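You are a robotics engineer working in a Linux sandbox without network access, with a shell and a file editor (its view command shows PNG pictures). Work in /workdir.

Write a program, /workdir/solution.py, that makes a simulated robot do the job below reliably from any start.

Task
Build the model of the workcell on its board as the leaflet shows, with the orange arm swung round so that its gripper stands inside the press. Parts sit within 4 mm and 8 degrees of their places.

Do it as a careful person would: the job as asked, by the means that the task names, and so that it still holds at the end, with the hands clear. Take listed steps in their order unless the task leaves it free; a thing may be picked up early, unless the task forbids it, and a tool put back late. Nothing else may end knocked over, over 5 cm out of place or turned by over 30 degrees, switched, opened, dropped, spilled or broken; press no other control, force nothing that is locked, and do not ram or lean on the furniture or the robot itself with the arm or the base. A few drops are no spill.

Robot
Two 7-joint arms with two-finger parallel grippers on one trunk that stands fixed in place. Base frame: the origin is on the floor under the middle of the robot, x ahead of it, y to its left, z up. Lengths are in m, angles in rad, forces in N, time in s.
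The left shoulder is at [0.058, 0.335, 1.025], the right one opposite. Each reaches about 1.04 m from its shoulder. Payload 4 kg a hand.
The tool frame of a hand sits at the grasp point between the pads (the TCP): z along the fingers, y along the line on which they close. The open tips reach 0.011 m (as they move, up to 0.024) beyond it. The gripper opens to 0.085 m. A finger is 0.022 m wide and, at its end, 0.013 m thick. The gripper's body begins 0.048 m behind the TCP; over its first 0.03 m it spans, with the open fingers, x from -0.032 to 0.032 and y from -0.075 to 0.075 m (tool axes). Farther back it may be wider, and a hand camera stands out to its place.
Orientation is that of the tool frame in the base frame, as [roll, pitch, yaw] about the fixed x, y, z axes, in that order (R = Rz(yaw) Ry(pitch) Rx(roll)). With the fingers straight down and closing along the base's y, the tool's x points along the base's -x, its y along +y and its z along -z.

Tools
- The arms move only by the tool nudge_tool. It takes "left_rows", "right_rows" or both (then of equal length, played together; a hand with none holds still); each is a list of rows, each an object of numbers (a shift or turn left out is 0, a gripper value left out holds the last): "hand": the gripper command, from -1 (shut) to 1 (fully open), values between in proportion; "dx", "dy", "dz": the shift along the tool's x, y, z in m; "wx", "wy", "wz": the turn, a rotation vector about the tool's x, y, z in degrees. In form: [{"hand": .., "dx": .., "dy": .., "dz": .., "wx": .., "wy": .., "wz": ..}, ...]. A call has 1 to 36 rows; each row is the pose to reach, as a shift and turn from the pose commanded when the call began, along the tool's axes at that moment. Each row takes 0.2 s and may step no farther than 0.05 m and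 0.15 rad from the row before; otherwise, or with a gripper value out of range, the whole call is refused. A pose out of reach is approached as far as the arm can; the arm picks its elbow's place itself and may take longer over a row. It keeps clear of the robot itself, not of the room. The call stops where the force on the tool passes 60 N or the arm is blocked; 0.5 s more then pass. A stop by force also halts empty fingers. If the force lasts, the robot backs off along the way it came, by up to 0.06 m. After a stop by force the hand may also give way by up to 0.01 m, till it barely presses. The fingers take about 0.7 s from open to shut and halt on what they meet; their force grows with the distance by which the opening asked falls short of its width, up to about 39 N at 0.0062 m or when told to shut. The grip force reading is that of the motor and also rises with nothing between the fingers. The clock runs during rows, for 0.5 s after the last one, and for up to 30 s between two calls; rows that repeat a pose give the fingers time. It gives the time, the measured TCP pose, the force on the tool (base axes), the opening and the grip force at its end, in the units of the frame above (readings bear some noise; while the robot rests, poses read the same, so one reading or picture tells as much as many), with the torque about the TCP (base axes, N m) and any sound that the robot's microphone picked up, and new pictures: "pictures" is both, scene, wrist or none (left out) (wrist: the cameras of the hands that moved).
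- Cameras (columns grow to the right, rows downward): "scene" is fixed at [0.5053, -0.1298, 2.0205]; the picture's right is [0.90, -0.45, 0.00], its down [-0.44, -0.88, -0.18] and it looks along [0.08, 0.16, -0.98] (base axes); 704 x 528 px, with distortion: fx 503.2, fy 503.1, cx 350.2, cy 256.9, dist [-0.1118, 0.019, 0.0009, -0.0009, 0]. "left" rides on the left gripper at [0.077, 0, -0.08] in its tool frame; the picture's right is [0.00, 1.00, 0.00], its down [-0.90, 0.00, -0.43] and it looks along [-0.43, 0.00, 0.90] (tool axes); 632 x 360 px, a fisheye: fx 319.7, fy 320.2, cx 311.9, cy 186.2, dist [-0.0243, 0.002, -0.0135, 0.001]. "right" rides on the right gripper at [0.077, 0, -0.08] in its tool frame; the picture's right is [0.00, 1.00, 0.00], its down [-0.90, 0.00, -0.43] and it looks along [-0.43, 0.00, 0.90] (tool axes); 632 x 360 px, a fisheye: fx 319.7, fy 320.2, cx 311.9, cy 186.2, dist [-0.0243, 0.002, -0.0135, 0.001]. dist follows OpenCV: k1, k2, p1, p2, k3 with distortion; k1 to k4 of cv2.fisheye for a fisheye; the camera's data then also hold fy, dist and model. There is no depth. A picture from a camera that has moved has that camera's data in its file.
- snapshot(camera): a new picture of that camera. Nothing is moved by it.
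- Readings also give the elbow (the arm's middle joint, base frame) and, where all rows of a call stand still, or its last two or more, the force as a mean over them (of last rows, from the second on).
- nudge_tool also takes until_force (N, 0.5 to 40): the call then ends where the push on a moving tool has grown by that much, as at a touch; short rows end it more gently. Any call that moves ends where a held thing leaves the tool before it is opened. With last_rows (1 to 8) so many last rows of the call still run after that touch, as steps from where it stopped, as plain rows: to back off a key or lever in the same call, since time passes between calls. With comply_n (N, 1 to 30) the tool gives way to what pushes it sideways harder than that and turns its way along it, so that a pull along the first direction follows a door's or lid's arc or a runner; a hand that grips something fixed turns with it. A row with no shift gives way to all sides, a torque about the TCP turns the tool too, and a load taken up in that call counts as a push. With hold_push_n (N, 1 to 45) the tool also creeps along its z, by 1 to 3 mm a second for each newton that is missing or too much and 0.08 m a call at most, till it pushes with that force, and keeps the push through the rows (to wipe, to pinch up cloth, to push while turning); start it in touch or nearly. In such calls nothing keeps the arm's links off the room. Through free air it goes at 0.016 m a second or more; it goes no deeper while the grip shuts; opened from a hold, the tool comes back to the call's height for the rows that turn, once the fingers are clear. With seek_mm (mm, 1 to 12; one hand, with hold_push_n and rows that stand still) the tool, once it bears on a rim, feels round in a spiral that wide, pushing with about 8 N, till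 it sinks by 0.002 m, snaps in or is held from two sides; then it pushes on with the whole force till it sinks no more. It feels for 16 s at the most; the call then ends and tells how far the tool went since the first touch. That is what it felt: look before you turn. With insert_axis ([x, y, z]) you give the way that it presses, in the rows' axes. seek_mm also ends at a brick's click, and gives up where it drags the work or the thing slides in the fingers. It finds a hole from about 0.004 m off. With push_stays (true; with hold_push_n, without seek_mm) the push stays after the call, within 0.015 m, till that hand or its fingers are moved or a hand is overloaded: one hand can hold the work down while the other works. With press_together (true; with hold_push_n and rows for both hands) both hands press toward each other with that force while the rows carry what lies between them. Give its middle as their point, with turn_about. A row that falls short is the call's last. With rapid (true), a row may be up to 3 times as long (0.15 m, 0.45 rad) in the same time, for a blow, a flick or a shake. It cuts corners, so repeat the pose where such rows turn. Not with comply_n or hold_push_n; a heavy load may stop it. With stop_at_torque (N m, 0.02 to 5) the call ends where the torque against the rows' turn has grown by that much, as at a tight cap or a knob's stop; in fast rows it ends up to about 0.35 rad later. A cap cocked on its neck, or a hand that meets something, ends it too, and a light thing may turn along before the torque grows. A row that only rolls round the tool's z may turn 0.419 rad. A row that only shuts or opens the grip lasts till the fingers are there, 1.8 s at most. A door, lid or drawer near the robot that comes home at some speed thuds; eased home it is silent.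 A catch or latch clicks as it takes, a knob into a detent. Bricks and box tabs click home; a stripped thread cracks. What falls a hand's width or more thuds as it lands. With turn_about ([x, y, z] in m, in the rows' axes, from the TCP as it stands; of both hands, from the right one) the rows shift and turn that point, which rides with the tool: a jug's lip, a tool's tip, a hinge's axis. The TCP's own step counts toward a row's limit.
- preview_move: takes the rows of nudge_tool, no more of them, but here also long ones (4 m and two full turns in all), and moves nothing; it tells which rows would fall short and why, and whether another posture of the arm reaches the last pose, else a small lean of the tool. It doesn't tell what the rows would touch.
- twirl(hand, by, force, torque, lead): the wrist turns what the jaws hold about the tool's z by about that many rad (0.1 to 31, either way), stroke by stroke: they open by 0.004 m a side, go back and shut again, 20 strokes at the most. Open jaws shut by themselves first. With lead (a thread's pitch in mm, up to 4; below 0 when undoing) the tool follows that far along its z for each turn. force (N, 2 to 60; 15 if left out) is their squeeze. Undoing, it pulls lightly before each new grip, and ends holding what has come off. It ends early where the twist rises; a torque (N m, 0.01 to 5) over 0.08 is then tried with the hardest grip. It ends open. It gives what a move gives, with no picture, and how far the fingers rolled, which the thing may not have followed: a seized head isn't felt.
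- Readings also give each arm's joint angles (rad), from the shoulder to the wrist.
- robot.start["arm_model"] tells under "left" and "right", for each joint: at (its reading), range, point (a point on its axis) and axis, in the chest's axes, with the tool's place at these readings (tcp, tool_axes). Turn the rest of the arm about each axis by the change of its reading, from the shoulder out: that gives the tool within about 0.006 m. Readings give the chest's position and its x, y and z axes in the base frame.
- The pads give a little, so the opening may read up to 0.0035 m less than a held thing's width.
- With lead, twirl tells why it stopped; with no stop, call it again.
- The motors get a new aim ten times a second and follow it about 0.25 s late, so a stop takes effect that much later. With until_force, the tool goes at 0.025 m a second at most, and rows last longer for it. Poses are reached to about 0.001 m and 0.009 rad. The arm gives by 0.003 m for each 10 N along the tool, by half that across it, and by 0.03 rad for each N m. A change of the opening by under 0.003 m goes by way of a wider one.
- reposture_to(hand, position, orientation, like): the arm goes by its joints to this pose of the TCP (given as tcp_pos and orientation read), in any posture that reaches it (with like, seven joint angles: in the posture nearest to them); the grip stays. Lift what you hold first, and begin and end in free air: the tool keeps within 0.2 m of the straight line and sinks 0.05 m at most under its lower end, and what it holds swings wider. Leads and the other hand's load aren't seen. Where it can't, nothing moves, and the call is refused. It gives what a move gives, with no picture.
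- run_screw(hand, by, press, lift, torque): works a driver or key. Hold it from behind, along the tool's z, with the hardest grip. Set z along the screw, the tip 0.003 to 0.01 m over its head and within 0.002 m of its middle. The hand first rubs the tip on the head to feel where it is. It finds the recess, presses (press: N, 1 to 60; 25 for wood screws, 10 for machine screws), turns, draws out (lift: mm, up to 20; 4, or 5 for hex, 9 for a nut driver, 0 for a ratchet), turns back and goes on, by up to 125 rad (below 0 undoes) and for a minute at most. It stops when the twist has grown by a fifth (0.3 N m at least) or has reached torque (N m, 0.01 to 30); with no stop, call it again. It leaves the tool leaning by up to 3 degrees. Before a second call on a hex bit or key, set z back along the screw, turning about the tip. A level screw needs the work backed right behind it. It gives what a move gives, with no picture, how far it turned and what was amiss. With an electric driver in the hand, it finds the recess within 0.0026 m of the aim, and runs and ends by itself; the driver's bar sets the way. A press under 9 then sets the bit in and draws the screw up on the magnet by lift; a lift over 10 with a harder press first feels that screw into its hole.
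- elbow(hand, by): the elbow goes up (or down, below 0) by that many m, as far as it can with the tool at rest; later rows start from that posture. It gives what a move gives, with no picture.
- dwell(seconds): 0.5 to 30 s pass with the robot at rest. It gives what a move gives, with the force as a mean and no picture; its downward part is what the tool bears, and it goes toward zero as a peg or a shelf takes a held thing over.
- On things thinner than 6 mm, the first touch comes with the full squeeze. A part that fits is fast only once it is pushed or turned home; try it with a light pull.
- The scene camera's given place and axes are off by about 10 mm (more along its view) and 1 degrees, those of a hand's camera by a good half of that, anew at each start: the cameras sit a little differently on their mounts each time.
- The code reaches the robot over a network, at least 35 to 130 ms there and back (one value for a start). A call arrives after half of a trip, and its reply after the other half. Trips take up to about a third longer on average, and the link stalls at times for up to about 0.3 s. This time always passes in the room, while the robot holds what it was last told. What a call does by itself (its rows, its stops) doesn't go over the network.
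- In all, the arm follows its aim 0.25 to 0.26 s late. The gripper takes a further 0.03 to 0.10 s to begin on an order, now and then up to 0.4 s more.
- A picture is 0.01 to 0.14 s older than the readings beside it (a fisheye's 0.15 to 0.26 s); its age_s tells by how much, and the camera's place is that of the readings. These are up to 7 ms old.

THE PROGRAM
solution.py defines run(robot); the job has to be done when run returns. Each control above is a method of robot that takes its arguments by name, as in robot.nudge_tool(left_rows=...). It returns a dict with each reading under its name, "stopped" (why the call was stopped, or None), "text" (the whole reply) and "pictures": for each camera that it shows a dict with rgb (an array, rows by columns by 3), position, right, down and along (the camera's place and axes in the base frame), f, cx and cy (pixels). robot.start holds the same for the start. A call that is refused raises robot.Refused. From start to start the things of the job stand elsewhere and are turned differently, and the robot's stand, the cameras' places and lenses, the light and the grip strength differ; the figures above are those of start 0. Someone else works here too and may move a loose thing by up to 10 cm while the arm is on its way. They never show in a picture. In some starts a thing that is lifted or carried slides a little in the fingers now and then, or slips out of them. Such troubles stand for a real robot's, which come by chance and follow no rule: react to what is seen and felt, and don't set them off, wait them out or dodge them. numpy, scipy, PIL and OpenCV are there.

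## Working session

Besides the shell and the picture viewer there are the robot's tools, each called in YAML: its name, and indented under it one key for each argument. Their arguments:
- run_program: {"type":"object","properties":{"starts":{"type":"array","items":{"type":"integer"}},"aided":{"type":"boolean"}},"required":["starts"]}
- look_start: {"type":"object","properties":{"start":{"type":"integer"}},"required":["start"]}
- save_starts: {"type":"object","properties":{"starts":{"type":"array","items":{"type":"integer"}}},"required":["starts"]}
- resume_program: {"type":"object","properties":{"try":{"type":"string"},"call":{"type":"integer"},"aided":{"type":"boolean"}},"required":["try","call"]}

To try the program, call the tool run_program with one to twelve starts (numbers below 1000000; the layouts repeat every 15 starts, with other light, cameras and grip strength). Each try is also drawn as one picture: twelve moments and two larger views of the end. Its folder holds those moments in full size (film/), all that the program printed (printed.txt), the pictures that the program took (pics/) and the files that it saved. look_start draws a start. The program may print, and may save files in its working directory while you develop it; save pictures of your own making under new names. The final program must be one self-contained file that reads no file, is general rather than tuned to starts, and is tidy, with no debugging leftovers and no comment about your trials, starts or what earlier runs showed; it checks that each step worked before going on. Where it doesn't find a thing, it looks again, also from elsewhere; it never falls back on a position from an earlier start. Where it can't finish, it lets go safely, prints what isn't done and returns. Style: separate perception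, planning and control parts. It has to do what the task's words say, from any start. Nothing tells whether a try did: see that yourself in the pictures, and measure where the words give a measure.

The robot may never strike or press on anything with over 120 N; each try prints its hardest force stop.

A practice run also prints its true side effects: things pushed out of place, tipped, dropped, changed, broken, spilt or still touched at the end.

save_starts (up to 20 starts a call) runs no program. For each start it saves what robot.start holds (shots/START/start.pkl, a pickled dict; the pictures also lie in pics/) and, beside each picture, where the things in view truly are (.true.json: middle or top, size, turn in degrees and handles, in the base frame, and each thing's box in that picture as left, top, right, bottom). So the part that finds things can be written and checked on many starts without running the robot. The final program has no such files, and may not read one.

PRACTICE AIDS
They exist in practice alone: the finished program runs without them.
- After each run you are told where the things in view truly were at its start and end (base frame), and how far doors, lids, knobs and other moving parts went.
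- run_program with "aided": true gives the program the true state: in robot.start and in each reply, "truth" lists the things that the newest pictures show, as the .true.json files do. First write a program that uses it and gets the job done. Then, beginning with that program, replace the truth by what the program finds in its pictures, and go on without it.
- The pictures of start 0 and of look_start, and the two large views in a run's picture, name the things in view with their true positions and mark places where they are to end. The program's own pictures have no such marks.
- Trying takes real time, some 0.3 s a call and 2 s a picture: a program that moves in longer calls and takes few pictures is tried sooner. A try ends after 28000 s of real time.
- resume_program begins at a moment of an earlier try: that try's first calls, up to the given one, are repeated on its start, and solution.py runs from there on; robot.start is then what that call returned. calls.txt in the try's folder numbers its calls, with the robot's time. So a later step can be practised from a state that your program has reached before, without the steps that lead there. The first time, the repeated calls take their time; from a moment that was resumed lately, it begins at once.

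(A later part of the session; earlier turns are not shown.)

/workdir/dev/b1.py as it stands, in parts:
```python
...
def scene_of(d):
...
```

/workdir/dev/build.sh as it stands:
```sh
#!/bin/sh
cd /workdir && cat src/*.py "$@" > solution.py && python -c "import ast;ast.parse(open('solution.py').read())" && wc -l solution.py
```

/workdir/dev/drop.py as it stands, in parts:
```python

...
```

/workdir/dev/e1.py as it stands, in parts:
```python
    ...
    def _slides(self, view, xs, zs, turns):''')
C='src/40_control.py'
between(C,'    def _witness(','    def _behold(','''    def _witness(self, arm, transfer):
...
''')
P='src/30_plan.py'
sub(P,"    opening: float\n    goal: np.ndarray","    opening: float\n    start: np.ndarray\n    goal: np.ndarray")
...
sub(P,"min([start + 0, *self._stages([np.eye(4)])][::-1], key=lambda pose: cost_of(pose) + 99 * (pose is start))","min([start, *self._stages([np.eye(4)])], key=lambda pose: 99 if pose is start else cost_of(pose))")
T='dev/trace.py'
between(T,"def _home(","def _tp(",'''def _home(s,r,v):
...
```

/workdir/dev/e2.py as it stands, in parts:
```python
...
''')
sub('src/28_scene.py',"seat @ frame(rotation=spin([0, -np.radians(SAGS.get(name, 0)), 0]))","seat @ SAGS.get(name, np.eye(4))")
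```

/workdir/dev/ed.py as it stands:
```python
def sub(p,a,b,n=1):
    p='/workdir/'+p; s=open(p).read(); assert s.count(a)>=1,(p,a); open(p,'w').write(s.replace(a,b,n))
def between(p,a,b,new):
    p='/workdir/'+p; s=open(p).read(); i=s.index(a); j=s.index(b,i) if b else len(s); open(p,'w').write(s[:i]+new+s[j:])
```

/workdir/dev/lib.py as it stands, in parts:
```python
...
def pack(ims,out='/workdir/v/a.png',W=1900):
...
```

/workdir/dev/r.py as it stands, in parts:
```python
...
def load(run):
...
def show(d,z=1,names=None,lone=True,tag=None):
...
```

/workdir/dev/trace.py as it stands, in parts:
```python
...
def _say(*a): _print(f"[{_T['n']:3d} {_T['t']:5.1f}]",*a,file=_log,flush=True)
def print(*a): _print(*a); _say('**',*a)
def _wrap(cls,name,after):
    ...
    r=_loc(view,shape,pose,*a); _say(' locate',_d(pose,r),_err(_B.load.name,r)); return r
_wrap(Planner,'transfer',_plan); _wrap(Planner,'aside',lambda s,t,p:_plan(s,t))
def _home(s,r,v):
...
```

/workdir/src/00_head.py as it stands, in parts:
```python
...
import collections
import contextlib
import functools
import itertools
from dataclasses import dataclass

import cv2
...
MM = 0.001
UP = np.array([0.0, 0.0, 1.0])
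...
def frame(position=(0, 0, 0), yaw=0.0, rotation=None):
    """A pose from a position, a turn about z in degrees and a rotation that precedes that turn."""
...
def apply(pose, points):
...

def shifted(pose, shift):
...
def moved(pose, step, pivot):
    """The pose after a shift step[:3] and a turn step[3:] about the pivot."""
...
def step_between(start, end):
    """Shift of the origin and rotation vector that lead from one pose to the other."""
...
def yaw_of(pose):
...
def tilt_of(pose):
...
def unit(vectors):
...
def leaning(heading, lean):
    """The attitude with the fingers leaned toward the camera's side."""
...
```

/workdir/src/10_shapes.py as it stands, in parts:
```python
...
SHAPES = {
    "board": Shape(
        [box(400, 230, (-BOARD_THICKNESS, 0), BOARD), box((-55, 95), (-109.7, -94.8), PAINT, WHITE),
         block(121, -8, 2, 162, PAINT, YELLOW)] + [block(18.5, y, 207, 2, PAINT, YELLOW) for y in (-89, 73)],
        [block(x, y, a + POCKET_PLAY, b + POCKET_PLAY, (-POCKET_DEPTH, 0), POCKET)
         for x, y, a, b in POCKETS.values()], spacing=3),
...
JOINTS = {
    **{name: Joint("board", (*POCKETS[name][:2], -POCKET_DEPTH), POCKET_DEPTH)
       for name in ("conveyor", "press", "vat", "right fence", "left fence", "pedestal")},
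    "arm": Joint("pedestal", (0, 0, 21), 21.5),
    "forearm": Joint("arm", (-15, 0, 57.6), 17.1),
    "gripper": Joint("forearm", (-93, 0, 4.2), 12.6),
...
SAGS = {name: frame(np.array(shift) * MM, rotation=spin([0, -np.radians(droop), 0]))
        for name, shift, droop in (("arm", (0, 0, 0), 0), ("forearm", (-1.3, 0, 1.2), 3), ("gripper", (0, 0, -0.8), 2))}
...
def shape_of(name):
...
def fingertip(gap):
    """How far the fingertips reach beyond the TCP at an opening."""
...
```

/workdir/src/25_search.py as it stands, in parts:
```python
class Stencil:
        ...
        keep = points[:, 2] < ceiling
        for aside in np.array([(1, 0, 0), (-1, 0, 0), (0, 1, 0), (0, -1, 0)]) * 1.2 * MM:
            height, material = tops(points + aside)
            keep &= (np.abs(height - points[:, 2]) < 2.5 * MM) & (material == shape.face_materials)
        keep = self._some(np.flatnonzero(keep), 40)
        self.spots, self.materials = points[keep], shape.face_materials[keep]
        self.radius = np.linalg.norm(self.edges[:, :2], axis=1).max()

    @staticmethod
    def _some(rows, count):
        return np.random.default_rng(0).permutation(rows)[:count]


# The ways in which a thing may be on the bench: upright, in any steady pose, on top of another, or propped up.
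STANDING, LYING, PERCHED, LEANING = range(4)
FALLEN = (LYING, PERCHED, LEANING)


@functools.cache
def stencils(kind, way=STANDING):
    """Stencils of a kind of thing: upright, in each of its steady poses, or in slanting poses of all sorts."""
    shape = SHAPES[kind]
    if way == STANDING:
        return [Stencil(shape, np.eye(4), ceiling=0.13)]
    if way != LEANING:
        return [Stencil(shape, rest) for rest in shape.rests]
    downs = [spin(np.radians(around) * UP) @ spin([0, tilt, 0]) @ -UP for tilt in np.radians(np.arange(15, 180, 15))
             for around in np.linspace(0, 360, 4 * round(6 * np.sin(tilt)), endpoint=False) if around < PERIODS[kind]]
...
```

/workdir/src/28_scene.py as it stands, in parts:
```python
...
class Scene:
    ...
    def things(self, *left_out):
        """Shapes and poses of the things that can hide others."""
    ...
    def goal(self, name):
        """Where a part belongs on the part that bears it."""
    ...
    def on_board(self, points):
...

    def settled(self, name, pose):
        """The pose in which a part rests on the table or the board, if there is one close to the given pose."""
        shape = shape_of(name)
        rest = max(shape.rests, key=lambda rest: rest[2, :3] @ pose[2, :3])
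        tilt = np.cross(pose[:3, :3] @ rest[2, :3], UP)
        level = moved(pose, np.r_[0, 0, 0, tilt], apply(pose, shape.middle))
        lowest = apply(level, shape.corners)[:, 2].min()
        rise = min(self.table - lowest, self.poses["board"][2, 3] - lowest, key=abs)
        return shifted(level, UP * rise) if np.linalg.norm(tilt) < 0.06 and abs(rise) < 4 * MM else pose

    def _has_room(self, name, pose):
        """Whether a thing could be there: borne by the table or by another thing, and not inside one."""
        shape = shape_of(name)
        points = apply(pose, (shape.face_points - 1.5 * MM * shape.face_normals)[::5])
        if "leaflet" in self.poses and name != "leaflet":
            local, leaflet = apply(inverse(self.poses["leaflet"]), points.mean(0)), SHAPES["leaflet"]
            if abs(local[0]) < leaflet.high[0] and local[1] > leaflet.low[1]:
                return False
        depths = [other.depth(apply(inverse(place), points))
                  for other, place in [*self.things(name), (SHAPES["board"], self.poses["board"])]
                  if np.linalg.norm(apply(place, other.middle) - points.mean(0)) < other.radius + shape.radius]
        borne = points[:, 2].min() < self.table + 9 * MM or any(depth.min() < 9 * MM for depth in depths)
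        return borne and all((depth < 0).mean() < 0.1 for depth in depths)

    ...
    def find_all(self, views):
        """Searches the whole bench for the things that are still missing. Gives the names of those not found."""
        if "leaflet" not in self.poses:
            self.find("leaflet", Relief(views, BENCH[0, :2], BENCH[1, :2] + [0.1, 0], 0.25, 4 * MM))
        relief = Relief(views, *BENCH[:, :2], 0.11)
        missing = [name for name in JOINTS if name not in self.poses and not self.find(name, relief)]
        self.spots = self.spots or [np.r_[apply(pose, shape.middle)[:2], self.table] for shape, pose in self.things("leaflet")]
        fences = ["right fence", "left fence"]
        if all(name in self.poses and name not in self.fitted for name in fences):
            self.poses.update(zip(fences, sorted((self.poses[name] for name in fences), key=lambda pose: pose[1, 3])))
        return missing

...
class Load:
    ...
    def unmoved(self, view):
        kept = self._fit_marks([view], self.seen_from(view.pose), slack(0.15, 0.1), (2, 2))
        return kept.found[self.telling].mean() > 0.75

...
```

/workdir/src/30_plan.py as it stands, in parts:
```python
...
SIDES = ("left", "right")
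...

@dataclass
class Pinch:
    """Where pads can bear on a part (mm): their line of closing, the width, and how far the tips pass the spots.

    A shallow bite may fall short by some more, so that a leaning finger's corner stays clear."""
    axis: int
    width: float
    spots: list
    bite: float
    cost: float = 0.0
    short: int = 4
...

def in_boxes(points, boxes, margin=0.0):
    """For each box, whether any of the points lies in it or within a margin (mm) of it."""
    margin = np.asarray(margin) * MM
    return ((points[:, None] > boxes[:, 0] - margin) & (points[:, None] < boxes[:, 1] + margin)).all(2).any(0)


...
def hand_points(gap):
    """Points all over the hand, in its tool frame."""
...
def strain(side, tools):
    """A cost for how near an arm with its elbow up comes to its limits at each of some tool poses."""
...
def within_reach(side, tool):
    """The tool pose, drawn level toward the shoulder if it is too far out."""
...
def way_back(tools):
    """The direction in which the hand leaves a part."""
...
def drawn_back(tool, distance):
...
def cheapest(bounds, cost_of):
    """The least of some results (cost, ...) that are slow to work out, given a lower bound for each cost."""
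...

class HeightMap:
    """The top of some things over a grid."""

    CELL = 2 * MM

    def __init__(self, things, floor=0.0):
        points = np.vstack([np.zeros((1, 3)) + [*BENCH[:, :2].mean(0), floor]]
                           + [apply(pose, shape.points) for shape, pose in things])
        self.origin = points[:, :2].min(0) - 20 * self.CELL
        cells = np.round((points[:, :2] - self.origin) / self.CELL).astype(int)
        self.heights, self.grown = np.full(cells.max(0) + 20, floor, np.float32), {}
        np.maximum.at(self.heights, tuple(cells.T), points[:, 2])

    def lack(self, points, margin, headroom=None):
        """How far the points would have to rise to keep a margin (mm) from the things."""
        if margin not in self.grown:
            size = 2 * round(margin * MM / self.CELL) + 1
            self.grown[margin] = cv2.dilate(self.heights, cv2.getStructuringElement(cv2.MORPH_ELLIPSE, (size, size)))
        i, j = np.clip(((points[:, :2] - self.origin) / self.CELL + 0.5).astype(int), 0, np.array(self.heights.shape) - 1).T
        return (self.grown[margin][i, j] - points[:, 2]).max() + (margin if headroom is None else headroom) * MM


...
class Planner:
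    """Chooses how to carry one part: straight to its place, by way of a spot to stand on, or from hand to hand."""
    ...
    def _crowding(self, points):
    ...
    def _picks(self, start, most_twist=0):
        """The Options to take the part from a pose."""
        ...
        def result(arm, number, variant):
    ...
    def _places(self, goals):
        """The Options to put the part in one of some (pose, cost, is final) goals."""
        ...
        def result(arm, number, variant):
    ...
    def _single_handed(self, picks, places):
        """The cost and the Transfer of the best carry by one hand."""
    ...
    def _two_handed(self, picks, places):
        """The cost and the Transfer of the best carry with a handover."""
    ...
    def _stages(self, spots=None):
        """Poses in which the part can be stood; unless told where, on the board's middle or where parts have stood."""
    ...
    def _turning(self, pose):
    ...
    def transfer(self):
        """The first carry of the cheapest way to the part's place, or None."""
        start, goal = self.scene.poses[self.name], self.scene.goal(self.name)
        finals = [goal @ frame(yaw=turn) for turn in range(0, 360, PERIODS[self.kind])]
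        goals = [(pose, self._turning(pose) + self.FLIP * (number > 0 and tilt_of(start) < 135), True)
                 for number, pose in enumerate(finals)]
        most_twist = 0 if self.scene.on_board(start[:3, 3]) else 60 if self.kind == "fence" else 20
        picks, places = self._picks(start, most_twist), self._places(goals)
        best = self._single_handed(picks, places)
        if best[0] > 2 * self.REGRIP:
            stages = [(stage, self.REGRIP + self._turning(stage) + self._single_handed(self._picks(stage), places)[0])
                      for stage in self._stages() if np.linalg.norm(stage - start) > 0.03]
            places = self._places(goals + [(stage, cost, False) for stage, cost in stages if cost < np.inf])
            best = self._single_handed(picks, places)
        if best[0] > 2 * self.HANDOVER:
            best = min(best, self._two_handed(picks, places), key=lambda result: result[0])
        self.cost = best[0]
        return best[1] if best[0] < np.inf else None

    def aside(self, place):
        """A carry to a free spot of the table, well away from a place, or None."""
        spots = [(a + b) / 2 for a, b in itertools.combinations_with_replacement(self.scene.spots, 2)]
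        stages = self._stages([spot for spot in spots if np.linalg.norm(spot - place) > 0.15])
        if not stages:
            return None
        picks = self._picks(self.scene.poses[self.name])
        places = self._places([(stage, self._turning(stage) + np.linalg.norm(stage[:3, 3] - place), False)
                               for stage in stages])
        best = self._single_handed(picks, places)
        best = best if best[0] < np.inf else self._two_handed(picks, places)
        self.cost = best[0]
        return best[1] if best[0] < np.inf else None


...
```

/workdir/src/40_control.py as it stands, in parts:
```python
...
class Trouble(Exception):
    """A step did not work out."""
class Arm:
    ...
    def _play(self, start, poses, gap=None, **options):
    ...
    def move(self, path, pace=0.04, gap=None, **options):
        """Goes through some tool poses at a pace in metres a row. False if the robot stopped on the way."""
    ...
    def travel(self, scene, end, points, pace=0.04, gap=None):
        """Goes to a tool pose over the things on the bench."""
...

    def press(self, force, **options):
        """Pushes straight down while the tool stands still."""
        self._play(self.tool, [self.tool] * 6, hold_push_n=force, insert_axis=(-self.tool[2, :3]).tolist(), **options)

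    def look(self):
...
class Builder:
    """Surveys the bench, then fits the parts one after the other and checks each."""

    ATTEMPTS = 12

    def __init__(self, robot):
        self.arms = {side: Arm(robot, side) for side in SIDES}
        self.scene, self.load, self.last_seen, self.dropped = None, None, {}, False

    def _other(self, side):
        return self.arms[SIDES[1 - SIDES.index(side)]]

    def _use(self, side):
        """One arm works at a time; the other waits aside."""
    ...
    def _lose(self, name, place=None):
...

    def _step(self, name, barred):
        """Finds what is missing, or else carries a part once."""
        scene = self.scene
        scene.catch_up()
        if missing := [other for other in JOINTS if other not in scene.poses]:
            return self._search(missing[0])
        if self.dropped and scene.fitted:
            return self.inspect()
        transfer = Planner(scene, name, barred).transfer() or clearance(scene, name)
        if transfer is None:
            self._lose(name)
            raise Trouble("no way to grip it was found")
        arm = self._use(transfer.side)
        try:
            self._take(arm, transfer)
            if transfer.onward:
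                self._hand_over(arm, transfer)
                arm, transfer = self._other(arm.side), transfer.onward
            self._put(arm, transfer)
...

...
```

```bash
cd /workdir/dev && python - <<'E'
from r import *
ims=[]
for run,ns in (('023_start53',(368,376)),('023_start52',(473,479)),('023_start54',(436,441))):
    D=load(run); k=[n for n in D['by'] if ns[0]<=n<=ns[1]]; print(k)
    for n in k[-2:]: ims.append(show(D['by'][n],z=1,names=['left fence','right fence'],tag=f'{run} {n}'))
pack(ims,W=1910)
E
sed -n '/^\[472/,/^\[481/p' ../runs/023_start52/trace.txt | cut -c1-150; sed -n '478,481p' ../runs/023_start52/calls.txt | cut -c1-300; sed -n '/^\[435/,/^\[443/p' ../runs/023_start54/trace.txt | cut -c1-150
```

```text
[368, 372, 375]
[477]
[439]
[472 821.2]   fit unsettled inspect fence 0.89/918 [ 0.31  0.06  0.74 -0.07 -0.65  0.06]
[472 821.2]   fit unsettled inspect vat 0.92/592 [ 0.01  0.59  0.24  0.34 -0.05 -0.07]
[472 821.2]   fit unsettled inspect press 0.87/722 [ 0.38  0.87  0.79  0.58 -0.19  0.11]
[472 821.2]   fit unsettled inspect conveyor 0.97/750 [ 0.3  -0.88  0.92 -1.02  0.12 -0.06]
[472 821.2] PLAN left fence left c29.5 w16 s[ 0. -7.  8.] tw40 lean15>-65 h-30>164 r728>649 final False => right c0 w4 s[ 0.  0. 88.] tw0.0 lean29>-0 
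[477 839.2]   fit refit _take fence 0.76/503 [ 0.63 -1.14 -0.27 -0.03  0.19  0.11]
[478 841.8]   call {'until_force': 7} [845.4 250.3 773.7] F [-0.8, 0.1, 0.8] M [0.01, 0.0, -0.02] gap 0.0786 
[479 843.4]   call {} [845.8 252.6 780. ] F [1.1, -0.9, 0.8] M [-0.03, 0.04, 0.0] gap 0.0 stopped in row 1 (left hand): the held thing left the tool
[481 845.9] ** left fence: the grip missed
478 841.8 s nudge_tool
479 843.4 s nudge_tool
480 844.9 s nudge_tool
481 845.9 s nudge_tool
[435 932.4]   fit unsettled inspect vat 0.84/651 [ 0.14  0.74  0.4   0.42 -0.04 -0.17]
[435 932.4]   fit unsettled inspect press 0.81/722 [ 0.24 -0.3   1.17 -0.59  0.14  0.29]
[435 932.4]   fit unsettled inspect conveyor 0.92/774 [ 0.45 -0.73  0.79 -0.77  0.38 -0.03]
[435 932.4] PLAN right fence right c18.5 w16 s[20. -7.  8.] tw60 lean25>-37 h-27>-31 r717>615 final False => left c0 w4 s[ 0.  0. 88.] tw0.0 lean-37>4
[439 943.5]   fit refit _take fence 0.62/456 [-0.53 -0.7   0.2   0.    0.02 -0.08]
[440 946.8]   call {'until_force': 7} [ 865.2 -255.3  775.7] F [-0.3, -0.5, -0.4] M [0.04, 0.0, 0.06] gap 0.0851 
[443 951.9] ** right fence: the grip missed
```

View /workdir/v/a.png

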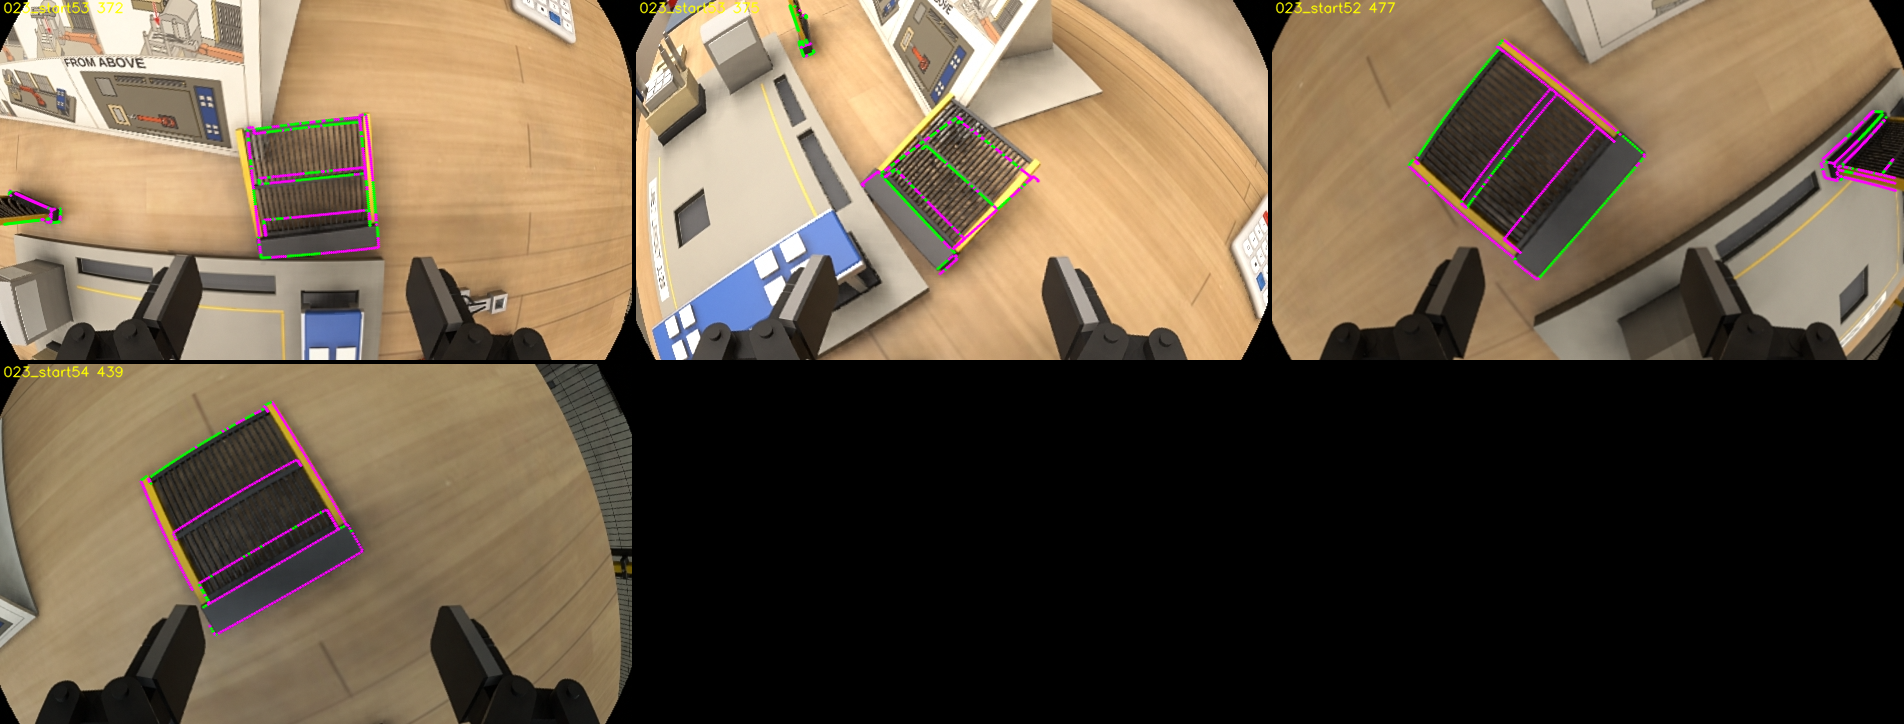

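```bash
cd /workdir/dev && cat > /tmp/e.py <<'E'
from ed import *
sub('src/00_head.py','import contextlib\nimport functools\n','import contextlib\nimport copy\nimport functools\nimport heapq\n')
sub('src/28_scene.py','return kept.found[self.telling].mean() > 0.75','return kept.found[self.telling].sum() > 0.75 * self.telling.sum()')
sub('src/30_plan.py','''        most_twist = 0 if self.scene.on_board(start[:3, 3]) else 60 if self.kind == "fence" else 20
''','''        most_twist = 0 if self.scene.on_board(start[:3, 3]) else 20
        if self.kind == "fence":
            most_twist *= 3 * (tilt_of(start) < 10)
''')
sub('src/30_plan.py','''def in_boxes(''','''@dataclass
class Drag:
    """A pull of a part across the bench under the fingertips, from a tool pose through some shifts."""
    side: str
    tool: np.ndarray
    shifts: np.ndarray
    gap = 0.02


def in_boxes(''')
sub('src/30_plan.py','''class HeightMap:''','''def shortest_way(cost_at, ends):
    """The cost and the cells of the cheapest way over a grid from (0, 0) to one of some ends, each with its cost."""
    queue, seen, cost_at = [(0.0, False, [(0, 0)])], set(), functools.cache(cost_at)
    while queue:
        total, arrived, way = heapq.heappop(queue)
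        if arrived:
            return total, way
        if way[-1] not in seen:
            seen.add(way[-1])
            heapq.heappush(queue, (total + ends[way[-1]], True, way)) if way[-1] in ends else None
            for i, j in itertools.product((-1, 0, 1), repeat=2):
                cell = (way[-1][0] + i, way[-1][1] + j)
                if cell not in seen and cost_at(cell) < np.inf:
                    heapq.heappush(queue, (total + cost_at(cell) * np.hypot(i, j), False, way + [cell]))
    return (np.inf,)


class HeightMap:''')
sub('src/30_plan.py','''            heapq.heappush(queue, (total + ends[way[-1]], True, way)) if way[-1] in ends else None
''','''            if way[-1] in ends:
                heapq.heappush(queue, (total + ends[way[-1]], True, way))
''')
between('src/30_plan.py','    def aside(self, place):',None,'''    def _table_spots(self, place, distance):
        """Points that are known to be on the table, at some distance from a place."""
        spots = [(a + b) / 2 for a, b in itertools.combinations_with_replacement(self.scene.spots, 2)]
        return [spot for spot in spots if np.linalg.norm((spot - place)[:2]) > distance]

    def aside(self, place):
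        """A carry to a free spot of the table, well away from a place, or None."""
        stages = self._stages(self._table_spots(place, 0.15))
        if not stages:
            return None
        picks = self._picks(self.scene.poses[self.name])
        places = self._places([(stage, self._turning(stage) + np.linalg.norm(stage[:3, 3] - place), False)
                               for stage in stages])
        best = self._single_handed(picks, places)
        best = best if best[0] < np.inf else self._two_handed(picks, places)
        self.cost = best[0]
        return best[1] if best[0] < np.inf else None

    def _drag_ends(self, cell):
        """The shifts, in cells, after which the part would lie free on the table, with the cost of gripping it there."""
        start, ends = self.scene.poses[self.name], {}
        middle, lying = apply(start, self.shape.middle), self.scene.laid_down(self.name, start, self.scene.table)
        for spot in self._table_spots(middle, 0.04):
            end = np.round((spot - middle)[:2] / cell).astype(int)
            pose = shifted(lying, np.r_[end * cell, 0])
            if self._crowding(apply(pose, self.shape.points) + 2 * MM * UP) < 1:
                picks = self._picks(pose)
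                ends[tuple(end)] = cheapest(picks.bounds.ravel(), lambda k: picks.best(*divmod(k, len(self.grips))))[0]
        return {end: cost for end, cost in ends.items() if cost < np.inf}

    def drag(self, cell=0.01):
        """A Drag to where the part is easy to grip, or None."""
        start, ends = self.scene.poses[self.name], self._drag_ends(cell)
        middle, top = apply(start, self.shape.middle), HeightMap([(self.shape, start)])
        outline = apply(start, self.shape.edge_points[::4]) + 3 * MM * UP
        core = outline + unit(middle - outline) * [1, 1, 0] * 9 * MM

        def way_from(side, tool):
            hand = apply(tool, hand_points(Drag.gap))
            rise = top.lack(hand, 0) * UP
            tool, hand = shifted(tool, rise), hand + rise

            def cost_at(place):
                shift = np.r_[place, 0] * cell
                if max(heights.lack(core + shift, 0) for heights in (self.floor, self.clutter)) > 0:
                    return np.inf
                rubs = max(heights.lack(outline + shift, 4, 0) for heights in (self.floor, self.clutter)) > 0
                return (1 + 3 * rubs + self._crowding(hand + shift + 2 * MM * UP) + strain(side, shifted(tool, shift))) / 20

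            cost, *way = shortest_way(cost_at, ends) if cost_at((0, 0)) < np.inf else (np.inf,)
            return cost, way and Drag(side, tool, np.c_[way[0], np.zeros(len(way[0]))] * cell)

        found = []
        for side, share, lean in itertools.product(SIDES, (-0.3, -0.1, 0.1, 0.3), (0, 15, 22, 30, 40, 55)):
            spot = apply(start, self.shape.middle + share * self.shape.high * UP)
            found.append(way_from(side, drawn_back(frame(spot, rotation=leaning(0, lean)), fingertip(Drag.gap))))
        self.cost, drag = min(found, key=lambda result: result[0])
        return drag or None


def clearance(scene, name):
    """A carry that takes a loose neighbour away from a part that is hemmed in, or from its place; or None."""
    shape = shape_of(name)
    points = KDTree(np.vstack([apply(pose, shape.points)[:, :2] for pose in (scene.poses[name], scene.goal(name))]))
    gaps = {other: points.query(apply(scene.poses[other], shape_of(other).points)[:, :2])[0].min()
            for other in JOINTS if other != name and other not in scene.fitted}
    neighbours, bare = [other for other in sorted(gaps, key=gaps.get) if gaps[other] < 0.07], copy.copy(scene)
    bare.poses = {other: pose for other, pose in scene.poses.items() if other not in neighbours}
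    if not neighbours or not Planner(bare, name).transfer():
        return None
    place = apply(scene.poses[name], shape.middle)
    return next(filter(None, (Planner(scene, other).aside(place) for other in neighbours)), None)
''')
between('src/28_scene.py','    def settled(','    def _has_room','''    @staticmethod
    def laid_down(name, pose, height):
        """The steady pose of a part on a level at some height that is most like the given pose."""
        shape = shape_of(name)
        rest = max(shape.rests, key=lambda rest: rest[2, :3] @ pose[2, :3])
        tilt = Rotation.align_vectors([UP], [pose[:3, :3] @ rest[2, :3]])[0].as_rotvec()
        level = moved(pose, np.r_[0, 0, 0, tilt], apply(pose, shape.middle))
        return shifted(level, UP * (height - apply(level, shape.corners)[:, 2].min()))

    def settled(self, name, pose):
        """The pose in which a part rests on the table or the board, if there is one close to the given pose."""
        middle = shape_of(name).middle
        for height in (self.table, self.poses["board"][2, 3]):
            laid = self.laid_down(name, pose, height)
            if abs(apply(laid - pose, middle)[2]) < 4 * MM and np.linalg.norm(step_between(pose, laid)[3:]) < 0.06:
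                return laid
        return pose

''')
sub('src/40_control.py','''        transfer = Planner(scene, name, barred).transfer() or clearance(scene, name)
        if transfer is None:
            self._lose(name)
            raise Trouble("no way to grip it was found")
''','''        transfer = Planner(scene, name, barred).transfer() or clearance(scene, name)
        if transfer is None:
            return self._drag(name)
''')
sub('src/40_control.py','''    def _step(self''','''    def _drag(self, name):
        """Pulls a part that cannot be gripped out into the open, under the fingertips."""
        drag = Planner(self.scene, name).drag()
        if drag is None:
            self._lose(name)
            raise Trouble("no way to grip it was found")
        arm = self._use(drag.side)
        above = within_reach(arm.side, shifted(drag.tool, way_back(drag.tool) * 0.03))
        arm.travel(self.scene, above, hand_points(drag.gap), gap=drag.gap)
        arm.move([shifted(drag.tool, 5 * MM * UP), shifted(drag.tool, -8 * MM * UP)], 0.005, until_force=3)
        place = apply(self.scene.poses[name], shape_of(name).middle) - arm.tool[:3, 3]
        arm.move([shifted(arm.tool, shift) for shift in drag.shifts], 0.01, **arm.pushing(5))
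        self._lose(name, place + arm.tool[:3, 3])
        arm.move([within_reach(arm.side, shifted(arm.tool, way_back(arm.tool) * 0.04))], 0.015)

    def _step(self''')
sub('src/40_control.py','''    def press(self, force, **options):
        """Pushes straight down while the tool stands still."""
        self._play(self.tool, [self.tool] * 6, hold_push_n=force, insert_axis=(-self.tool[2, :3]).tolist(), **options)
''','''    def pushing(self, force):
        """The options of a move that keeps up a push straight down."""
        return dict(hold_push_n=force, insert_axis=(-self.tool[2, :3]).tolist())

    def press(self, force, **options):
        """Pushes straight down while the tool stands still."""
        self._play(self.tool, [self.tool] * 6, **self.pushing(force), **options)
''')
sub('dev/trace.py',"_wrap(Planner,'transfer',_plan);","_wrap(Planner,'drag',lambda s,d:_say('PLAN drag',s.name,d and (round(s.cost,1),d.side,d.tool[:3,3]*1e3,round(np.degrees(np.arccos(-d.tool[2,2]))),d.shifts[-1]*1e3,len(d.shifts)))); _wrap(Planner,'transfer',_plan);")
E
PYTHONPATH=. python /tmp/e.py && cat > y3.py <<'E'
from b1 import *
def scene_at(run,n,name):
    D=load(run); d=[d for d in D['views'] if d['n']<=n and d['poses'] and name in d['poses']][-1]; s=scene_of(d)
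    ref=[d for d in D['views'] if d['poses']][0]['poses']; s.spots=[np.r_[apply(p,shape_of(k).middle)[:2],s.table] for k,p in ref.items() if k in JOINTS]
    s.fitted={k for k in JOINTS if k in s.poses and JOINTS[k].base in s.poses and (k not in SAGS or 'pedestal' in s.poses) and np.linalg.norm(s.goal(k)[:3,3]-s.poses[k][:3,3])<0.005}
    return s
if __name__=='__main__':
  for run,n,name in [('023_start51',440,'left fence'),('023_start52',477,'left fence'),('023_start52',498,'left fence'),('023_start53',388,'right fence'),('023_start54',382,'right fence'),('023_start54',435,'right fence'),('022_start50',222,'right fence')][int(sys.argv[1])::2]:
    s=scene_at(run,n,name); t=time.time(); P=Planner(s,name); tr=P.transfer(); c=P.cost; t1=time.time()-t; t=time.time(); d=P.drag()
    print(run,n,s.poses[name][:3,3],s.poses[name][:3,2],'leaflet',s.poses['leaflet'][:2,3],round(yaw_of(s.poses['leaflet'])),f'transfer {c:.1f} {t1:.0f}s drag {P.cost:.1f} {time.time()-t:.0f}s',d and (d.side,d.tool[:3,3],round(np.degrees(np.arccos(-d.tool[2,2]))),d.shifts[-1],len(d.shifts)),len(P._drag_ends(0.01)))
E
python y3.py 0 > /tmp/a.txt 2>&1 & python y3.py 1; wait; cat /tmp/a.txt
```

```text
023_start52 477 [0.84 0.25 0.75] [ 0.94  0.33 -0.05] leaflet [ 1.03 -0.  ] -87 transfer inf 14s drag 2.3 1s ('left', array([0.89, 0.27, 0.77]), 22, array([-0.1 ,  0.13,  0.  ]), 17) 8
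023_start53 388 [ 0.81 -0.04  0.75] [0.92 0.12 0.38] leaflet [1.01 0.18] -100 transfer inf 3s drag inf 49s None 6
023_start54 435 [ 0.87 -0.24  0.75] [ 1.    0.03 -0.05] leaflet [1.03 0.15] -89 transfer inf 2s drag inf 38s None 5
023_start51 440 [0.82 0.22 0.75] [ 0.99  0.14 -0.05] leaflet [1.07 0.13] -87 transfer inf 15s drag 2.9 1s ('left', array([0.89, 0.23, 0.77]), 22, array([-0.12,  0.18,  0.  ]), 26) 8
023_start52 498 [0.84 0.22 0.75] [ 0.61  0.79 -0.05] leaflet [ 1.03 -0.  ] -87 transfer inf 4s drag 2.2 1s ('left', array([0.88, 0.28, 0.77]), 22, array([-0.08,  0.14,  0.  ]), 16) 8
023_start54 382 [ 0.96 -0.12  0.75] [ 0.72 -0.69 -0.06] leaflet [1.03 0.15] -89 transfer inf 2s drag inf 0s None 5
022_start50 222 [ 0.73 -0.19  0.76] [ 0.43  0.9  -0.08] leaflet [1.01 0.12] -95 transfer 16.3 3s drag 2.4 37s ('right', array([ 0.74, -0.17,  0.79]), 0, array([-0.1, -0.2,  0. ]), 23) 5
```

```bash
cd /workdir/dev && cat > /tmp/e.py <<'E'
from ed import *
between('src/30_plan.py','def shortest_way','class HeightMap','''def shortest_way(step_cost, end_cost, limit):
    """The cost and the cells of the cheapest way over a grid from (0, 0) to an end, if it is below a limit."""
    queue, seen, step_cost = [(0.0, False, [(0, 0)])], set(), functools.cache(step_cost)
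    while queue and queue[0][0] < limit and step_cost((0, 0)) < np.inf:
        total, arrived, way = heapq.heappop(queue)
        if arrived:
            return total, way
        if way[-1] not in seen:
            seen.add(way[-1])
            heapq.heappush(queue, (total + end_cost(way[-1]), True, way))
            for i, j in itertools.product((-1, 0, 1), repeat=2):
                cell = (way[-1][0] + i, way[-1][1] + j)
                if cell not in seen:
                    heapq.heappush(queue, (total + step_cost(cell) * np.hypot(i, j), False, way + [cell]))
    return limit, None


''')
between('src/30_plan.py','    def _table_spots','def clearance','''    def aside(self, place):
        """A carry to a free spot of the table, well away from a place, or None."""
        low, high = self.scene.extent
        spots = np.mgrid[low[0]:high[0]:0.05, low[1]:high[1]:0.05, :1].reshape(3, -1).T + self.scene.table * UP
        stages = self._stages(spots[np.abs(np.linalg.norm(spots - place, axis=1) - 0.22) < 0.06])
        if not stages:
            return None
        picks = self._picks(self.scene.poses[self.name])
        places = self._places([(stage, self._turning(stage), False) for stage in stages])
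        best = self._single_handed(picks, places)
        best = best if best[0] < np.inf else self._two_handed(picks, places)
        self.cost = best[0]
        return best[1] if best[0] < np.inf else None

    def _ease(self, pose):
        """The cost of the easiest grip on the part in a pose on the table, which has to be free there."""
        (low, high), middle = self.scene.extent, apply(pose, self.shape.middle)[:2]
        if (middle != middle.clip(low, high)).any() or self._crowding(apply(pose, self.shape.points) + 2 * MM * UP):
            return np.inf
        picks = self._picks(pose)
        return cheapest(picks.bounds.ravel(), lambda index: picks.best(*divmod(index, len(self.grips))))[0]

    def drag(self, cell=0.01):
        """A Drag to where the part is easy to grip, or None."""
        start = self.scene.poses[self.name]
        top, lying = HeightMap([(self.shape, start)]), self.scene.laid_down(self.name, start, self.scene.table)
        outline = apply(start, self.shape.edge_points[::4]) + 3 * MM * UP
        core = outline + unit(outline.mean(0) - outline) * [1, 1, 0] * 9 * MM

        @functools.cache
        def end_cost(place):
            eligible = np.abs(place).max() > 3 and not np.mod(place, 3).any()
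            return self._ease(shifted(lying, np.r_[place, 0] * cell)) if eligible else np.inf

        @functools.cache
        def rubbing(place):
            meets = [max(heights.lack(points + np.r_[place, 0] * cell, margin, 0) for heights in (self.floor, self.clutter))
                     for points, margin in ((core, 0), (outline, 4))]
            return np.inf if meets[0] > 0 else 4 if meets[1] > 0 else 1

        def step_cost(side, tool, hand, place):
            shift, cost = np.r_[place, 0] * cell, rubbing(place)
            cost += strain(side, shifted(tool, shift)) if cost < np.inf else 0
            return (cost + self._crowding(hand + shift + 2 * MM * UP)) / 20 if cost < np.inf else cost

        self.cost, best = 20, None
        for lean, heading, side, share in itertools.product(
                (0, 15, 22, 30, 38, 46, 55), (0, -25, 25), SIDES, (-0.3, -0.1, 0.1, 0.3)):
            spot = apply(start, self.shape.middle + share * self.shape.high * UP)
            tool = drawn_back(frame(spot, rotation=leaning(heading, lean)), fingertip(Drag.gap))
            tool = shifted(tool, UP * top.lack(apply(tool, hand_points(Drag.gap)), 0))
            hand = apply(tool, hand_points(Drag.gap))
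            self.cost, way = shortest_way(functools.partial(step_cost, side, tool, hand), end_cost, self.cost)
            best = Drag(side, tool, np.c_[way, np.zeros(len(way))] * cell) if way else best
        return best


''')
sub('src/28_scene.py','''        self.spots = self.spots or [np.r_[apply(pose, shape.middle)[:2], self.table] for shape, pose in self.things("leaflet")]
''','''        parts = [(shape, pose) for shape, pose in self.things("leaflet")]
        self.spots = [np.r_[apply(pose, shape.middle)[:2], self.table] for shape, pose in parts]
        corners = np.vstack([apply(pose, shape.corners) for shape, pose in [*parts, (SHAPES["board"], self.poses["board"])]])
        self.extent = corners[:, :2].min(0) + 0.02, corners[:, :2].max(0) - 0.02
''')
sub('src/28_scene.py','parts = [(shape, pose) for shape, pose in self.things("leaflet")]','parts = self.things("leaflet")')
sub('dev/y3.py',"    s.fitted=","    c=np.vstack([apply(p,shape_of(k).corners) for k,p in ref.items() if k!='leaflet'])[:,:2]; s.extent=c.min(0)+.02,c.max(0)-.02\n    s.fitted=")
sub('dev/y3.py',",len(P._drag_ends(0.01))","")
sub('dev/y3.py',"tr=P.transfer(); c=P.cost;","c=0;")
E
PYTHONPATH=. python /tmp/e.py; python y3.py 0 > /tmp/a.txt 2>&1 & python y3.py 1; wait; cat /tmp/a.txt
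```

```text
023_start52 477 [0.84 0.25 0.75] [ 0.94  0.33 -0.05] leaflet [ 1.03 -0.  ] -87 transfer 0.0 9s drag 2.3 4s ('left', array([0.87, 0.26, 0.78]), 22, array([-0.12,  0.12,  0.  ]), 19)
023_start53 388 [ 0.81 -0.04  0.75] [0.92 0.12 0.38] leaflet [1.01 0.18] -100 transfer 0.0 0s drag 3.3 8s ('right', array([ 0.84, -0.04,  0.79]), 22, array([-0.09, -0.27,  0.  ]), 28)
023_start54 435 [ 0.87 -0.24  0.75] [ 1.    0.03 -0.05] leaflet [1.03 0.15] -89 transfer 0.0 0s drag 2.1 19s ('right', array([ 0.88, -0.25,  0.78]), 22, array([-0.15, -0.09,  0.  ]), 16)
023_start51 440 [0.82 0.22 0.75] [ 0.99  0.14 -0.05] leaflet [1.07 0.13] -87 transfer 0.0 9s drag 2.6 2s ('left', array([0.89, 0.23, 0.77]), 22, array([-0.09,  0.15,  0.  ]), 23)
023_start52 498 [0.84 0.22 0.75] [ 0.61  0.79 -0.05] leaflet [ 1.03 -0.  ] -87 transfer 0.0 0s drag 2.3 2s ('left', array([0.88, 0.28, 0.77]), 22, array([-0.09,  0.15,  0.  ]), 17)
023_start54 382 [ 0.96 -0.12  0.75] [ 0.72 -0.69 -0.06] leaflet [1.03 0.15] -89 transfer 0.0 0s drag 20.0 0s None
022_start50 222 [ 0.73 -0.19  0.76] [ 0.43  0.9  -0.08] leaflet [1.01 0.12] -95 transfer 0.0 0s drag 2.1 20s ('right', array([ 0.74, -0.17,  0.79]), 0, array([ 0.  , -0.18,  0.  ]), 19)
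```

```bash
cd /workdir/dev && cat > /tmp/e.py <<'E'
from ed import *
sub('src/30_plan.py','''        for lean, heading, side, share in itertools.product(
                (0, 15, 22, 30, 38, 46, 55), (0, -25, 25), SIDES, (-0.3, -0.1, 0.1, 0.3)):
            spot = apply(start, self.shape.middle + share * self.shape.high * UP)
''','''        shares = np.array([(x, 0, z) for x in (0, -0.2, 0.2) for z in (0.1, -0.1, 0.3, -0.3)])
        spots = apply(start, self.shape.middle + shares * (self.shape.high - self.shape.low))
        for spot, lean, heading, side in itertools.product(spots, (0, 15, 22, 30, 38, 46, 55), (0, -25, 25), SIDES):
''')
sub('src/30_plan.py','''            self.cost, way = shortest_way(functools.partial(step_cost, side, tool, hand), end_cost, self.cost)
            best = Drag(side, tool, np.c_[way, np.zeros(len(way))] * cell) if way else best
''','''            cost, way = shortest_way(functools.partial(step_cost, side, tool, hand), end_cost, self.cost - 0.5)
            if way:
                self.cost, best = cost, Drag(side, tool, np.c_[way, np.zeros(len(way))] * cell)
''')
E
PYTHONPATH=. python /tmp/e.py; python y3.py 0 > /tmp/a.txt 2>&1 & python y3.py 1; wait; cat /tmp/a.txt
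```

```text
023_start52 477 [0.84 0.25 0.75] [ 0.94  0.33 -0.05] leaflet [ 1.03 -0.  ] -87 transfer 0.0 8s drag 2.3 9s ('left', array([0.89, 0.27, 0.77]), 22, array([-0.12,  0.12,  0.  ]), 19)
023_start53 388 [ 0.81 -0.04  0.75] [0.92 0.12 0.38] leaflet [1.01 0.18] -100 transfer 0.0 0s drag 3.7 25s ('right', array([ 0.85, -0.03,  0.79]), 30, array([-0.06, -0.27,  0.  ]), 28)
023_start54 435 [ 0.87 -0.24  0.75] [ 1.    0.03 -0.05] leaflet [1.03 0.15] -89 transfer 0.0 0s drag 2.5 40s ('right', array([ 0.91, -0.24,  0.77]), 30, array([-0.12, -0.09,  0.  ]), 13)
023_start51 440 [0.82 0.22 0.75] [ 0.99  0.14 -0.05] leaflet [1.07 0.13] -87 transfer 0.0 9s drag 2.6 3s ('left', array([0.89, 0.23, 0.77]), 22, array([-0.09,  0.15,  0.  ]), 23)
023_start52 498 [0.84 0.22 0.75] [ 0.61  0.79 -0.05] leaflet [ 1.03 -0.  ] -87 transfer 0.0 0s drag 2.3 3s ('left', array([0.86, 0.27, 0.77]), 22, array([-0.09,  0.15,  0.  ]), 17)
023_start54 382 [ 0.96 -0.12  0.75] [ 0.72 -0.69 -0.06] leaflet [1.03 0.15] -89 transfer 0.0 0s drag 20.0 0s None
022_start50 222 [ 0.73 -0.19  0.76] [ 0.43  0.9  -0.08] leaflet [1.01 0.12] -95 transfer 0.0 0s drag 2.4 59s ('right', array([ 0.75, -0.14,  0.78]), 15, array([ 0.  , -0.18,  0.  ]), 21)
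```

```bash
cd /workdir/dev && python - <<'E'
from y3 import *
s=scene_at('023_start54',382,'right fence'); P=Planner(s,'right fence'); start=s.poses['right fence']; sh=P.shape
outline = apply(start, sh.edge_points[::4]) + 3 * MM * UP
core = outline + unit(outline.mean(0) - outline) * [1, 1, 0] * 9 * MM
print([h.lack(core,0) for h in (P.floor,P.clutter)], apply(s.poses['leaflet'],SHAPES['leaflet'].corners)[:4])
for x,z in ((0,.1),(0,-.3),(.2,-.3),(-.2,-.3),(-.2,.1),(.2,.1)):
  spot=apply(start,sh.middle+np.array([x,0,z])*(sh.high-sh.low)); out=[]
  for lean in (30,38,42,46,55):
    tool = drawn_back(frame(spot, rotation=leaning(0, lean)), fingertip(.02)); tool=shifted(tool,UP*HeightMap([(sh,start)]).lack(apply(tool, hand_points(.02)),0))
    out.append((round(float(strain('right',tool)),1),P._crowding(apply(tool,hand_points(.02))+2*MM*UP)))
  print(spot,out)
E
```

```text
[np.float64(0.0011934558087627334), np.float64(-0.7385252198046406)] [[0.94 0.36 0.74]
 [0.94 0.36 0.74]
 [1.09 0.36 1.  ]
 [1.09 0.36 1.  ]]
[ 1.   -0.16  0.74] [(inf, 0.2), (inf, 0.2), (inf, 0.2), (1.6, 0.2), (2.1, 0.2)]
[ 0.97 -0.13  0.75] [(inf, 0.2), (inf, 0), (1.2, 0), (1.1, 0), (2.1, 0)]
[ 0.96 -0.14  0.75] [(inf, 0), (1.2, 0), (0.8, 0), (1.2, 0), (2.4, 0)]
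[ 0.99 -0.12  0.74] [(inf, 0.6), (inf, 0.6), (inf, 0.6), (1.4, 0.6), (1.9, 0.6)]
[ 1.02 -0.15  0.74] [(inf, 4), (inf, 4), (inf, 4), (inf, 4), (2.0, 4)]
[ 0.99 -0.17  0.74] [(inf, 0), (inf, 0), (1.5, 0), (1.2, 0), (inf, 0)]
```

```bash
cd /workdir/dev && cat > /tmp/e.py <<'E'
from ed import *
sub('src/30_plan.py','''        outline = apply(start, self.shape.edge_points[::4]) + 3 * MM * UP
''','''        outline = np.maximum(apply(start, self.shape.edge_points[::4]), [-9, -9, self.scene.table]) + 4 * MM * UP
''')
sub('src/40_control.py','ATTEMPTS = 12','ATTEMPTS = 20')
E
PYTHONPATH=. python /tmp/e.py; cat > fences.py <<'E'
MESS=('right fence','left fence'); Builder.ATTEMPTS=14
_und=Builder.undone
Builder.undone=lambda s:[n for n in _und(s) if n in list(JOINTS)[:5]]
E
cd ..; dev/build.sh dev/trace.py dev/drop.py dev/fences.py
```

```text
2254 solution.py
```

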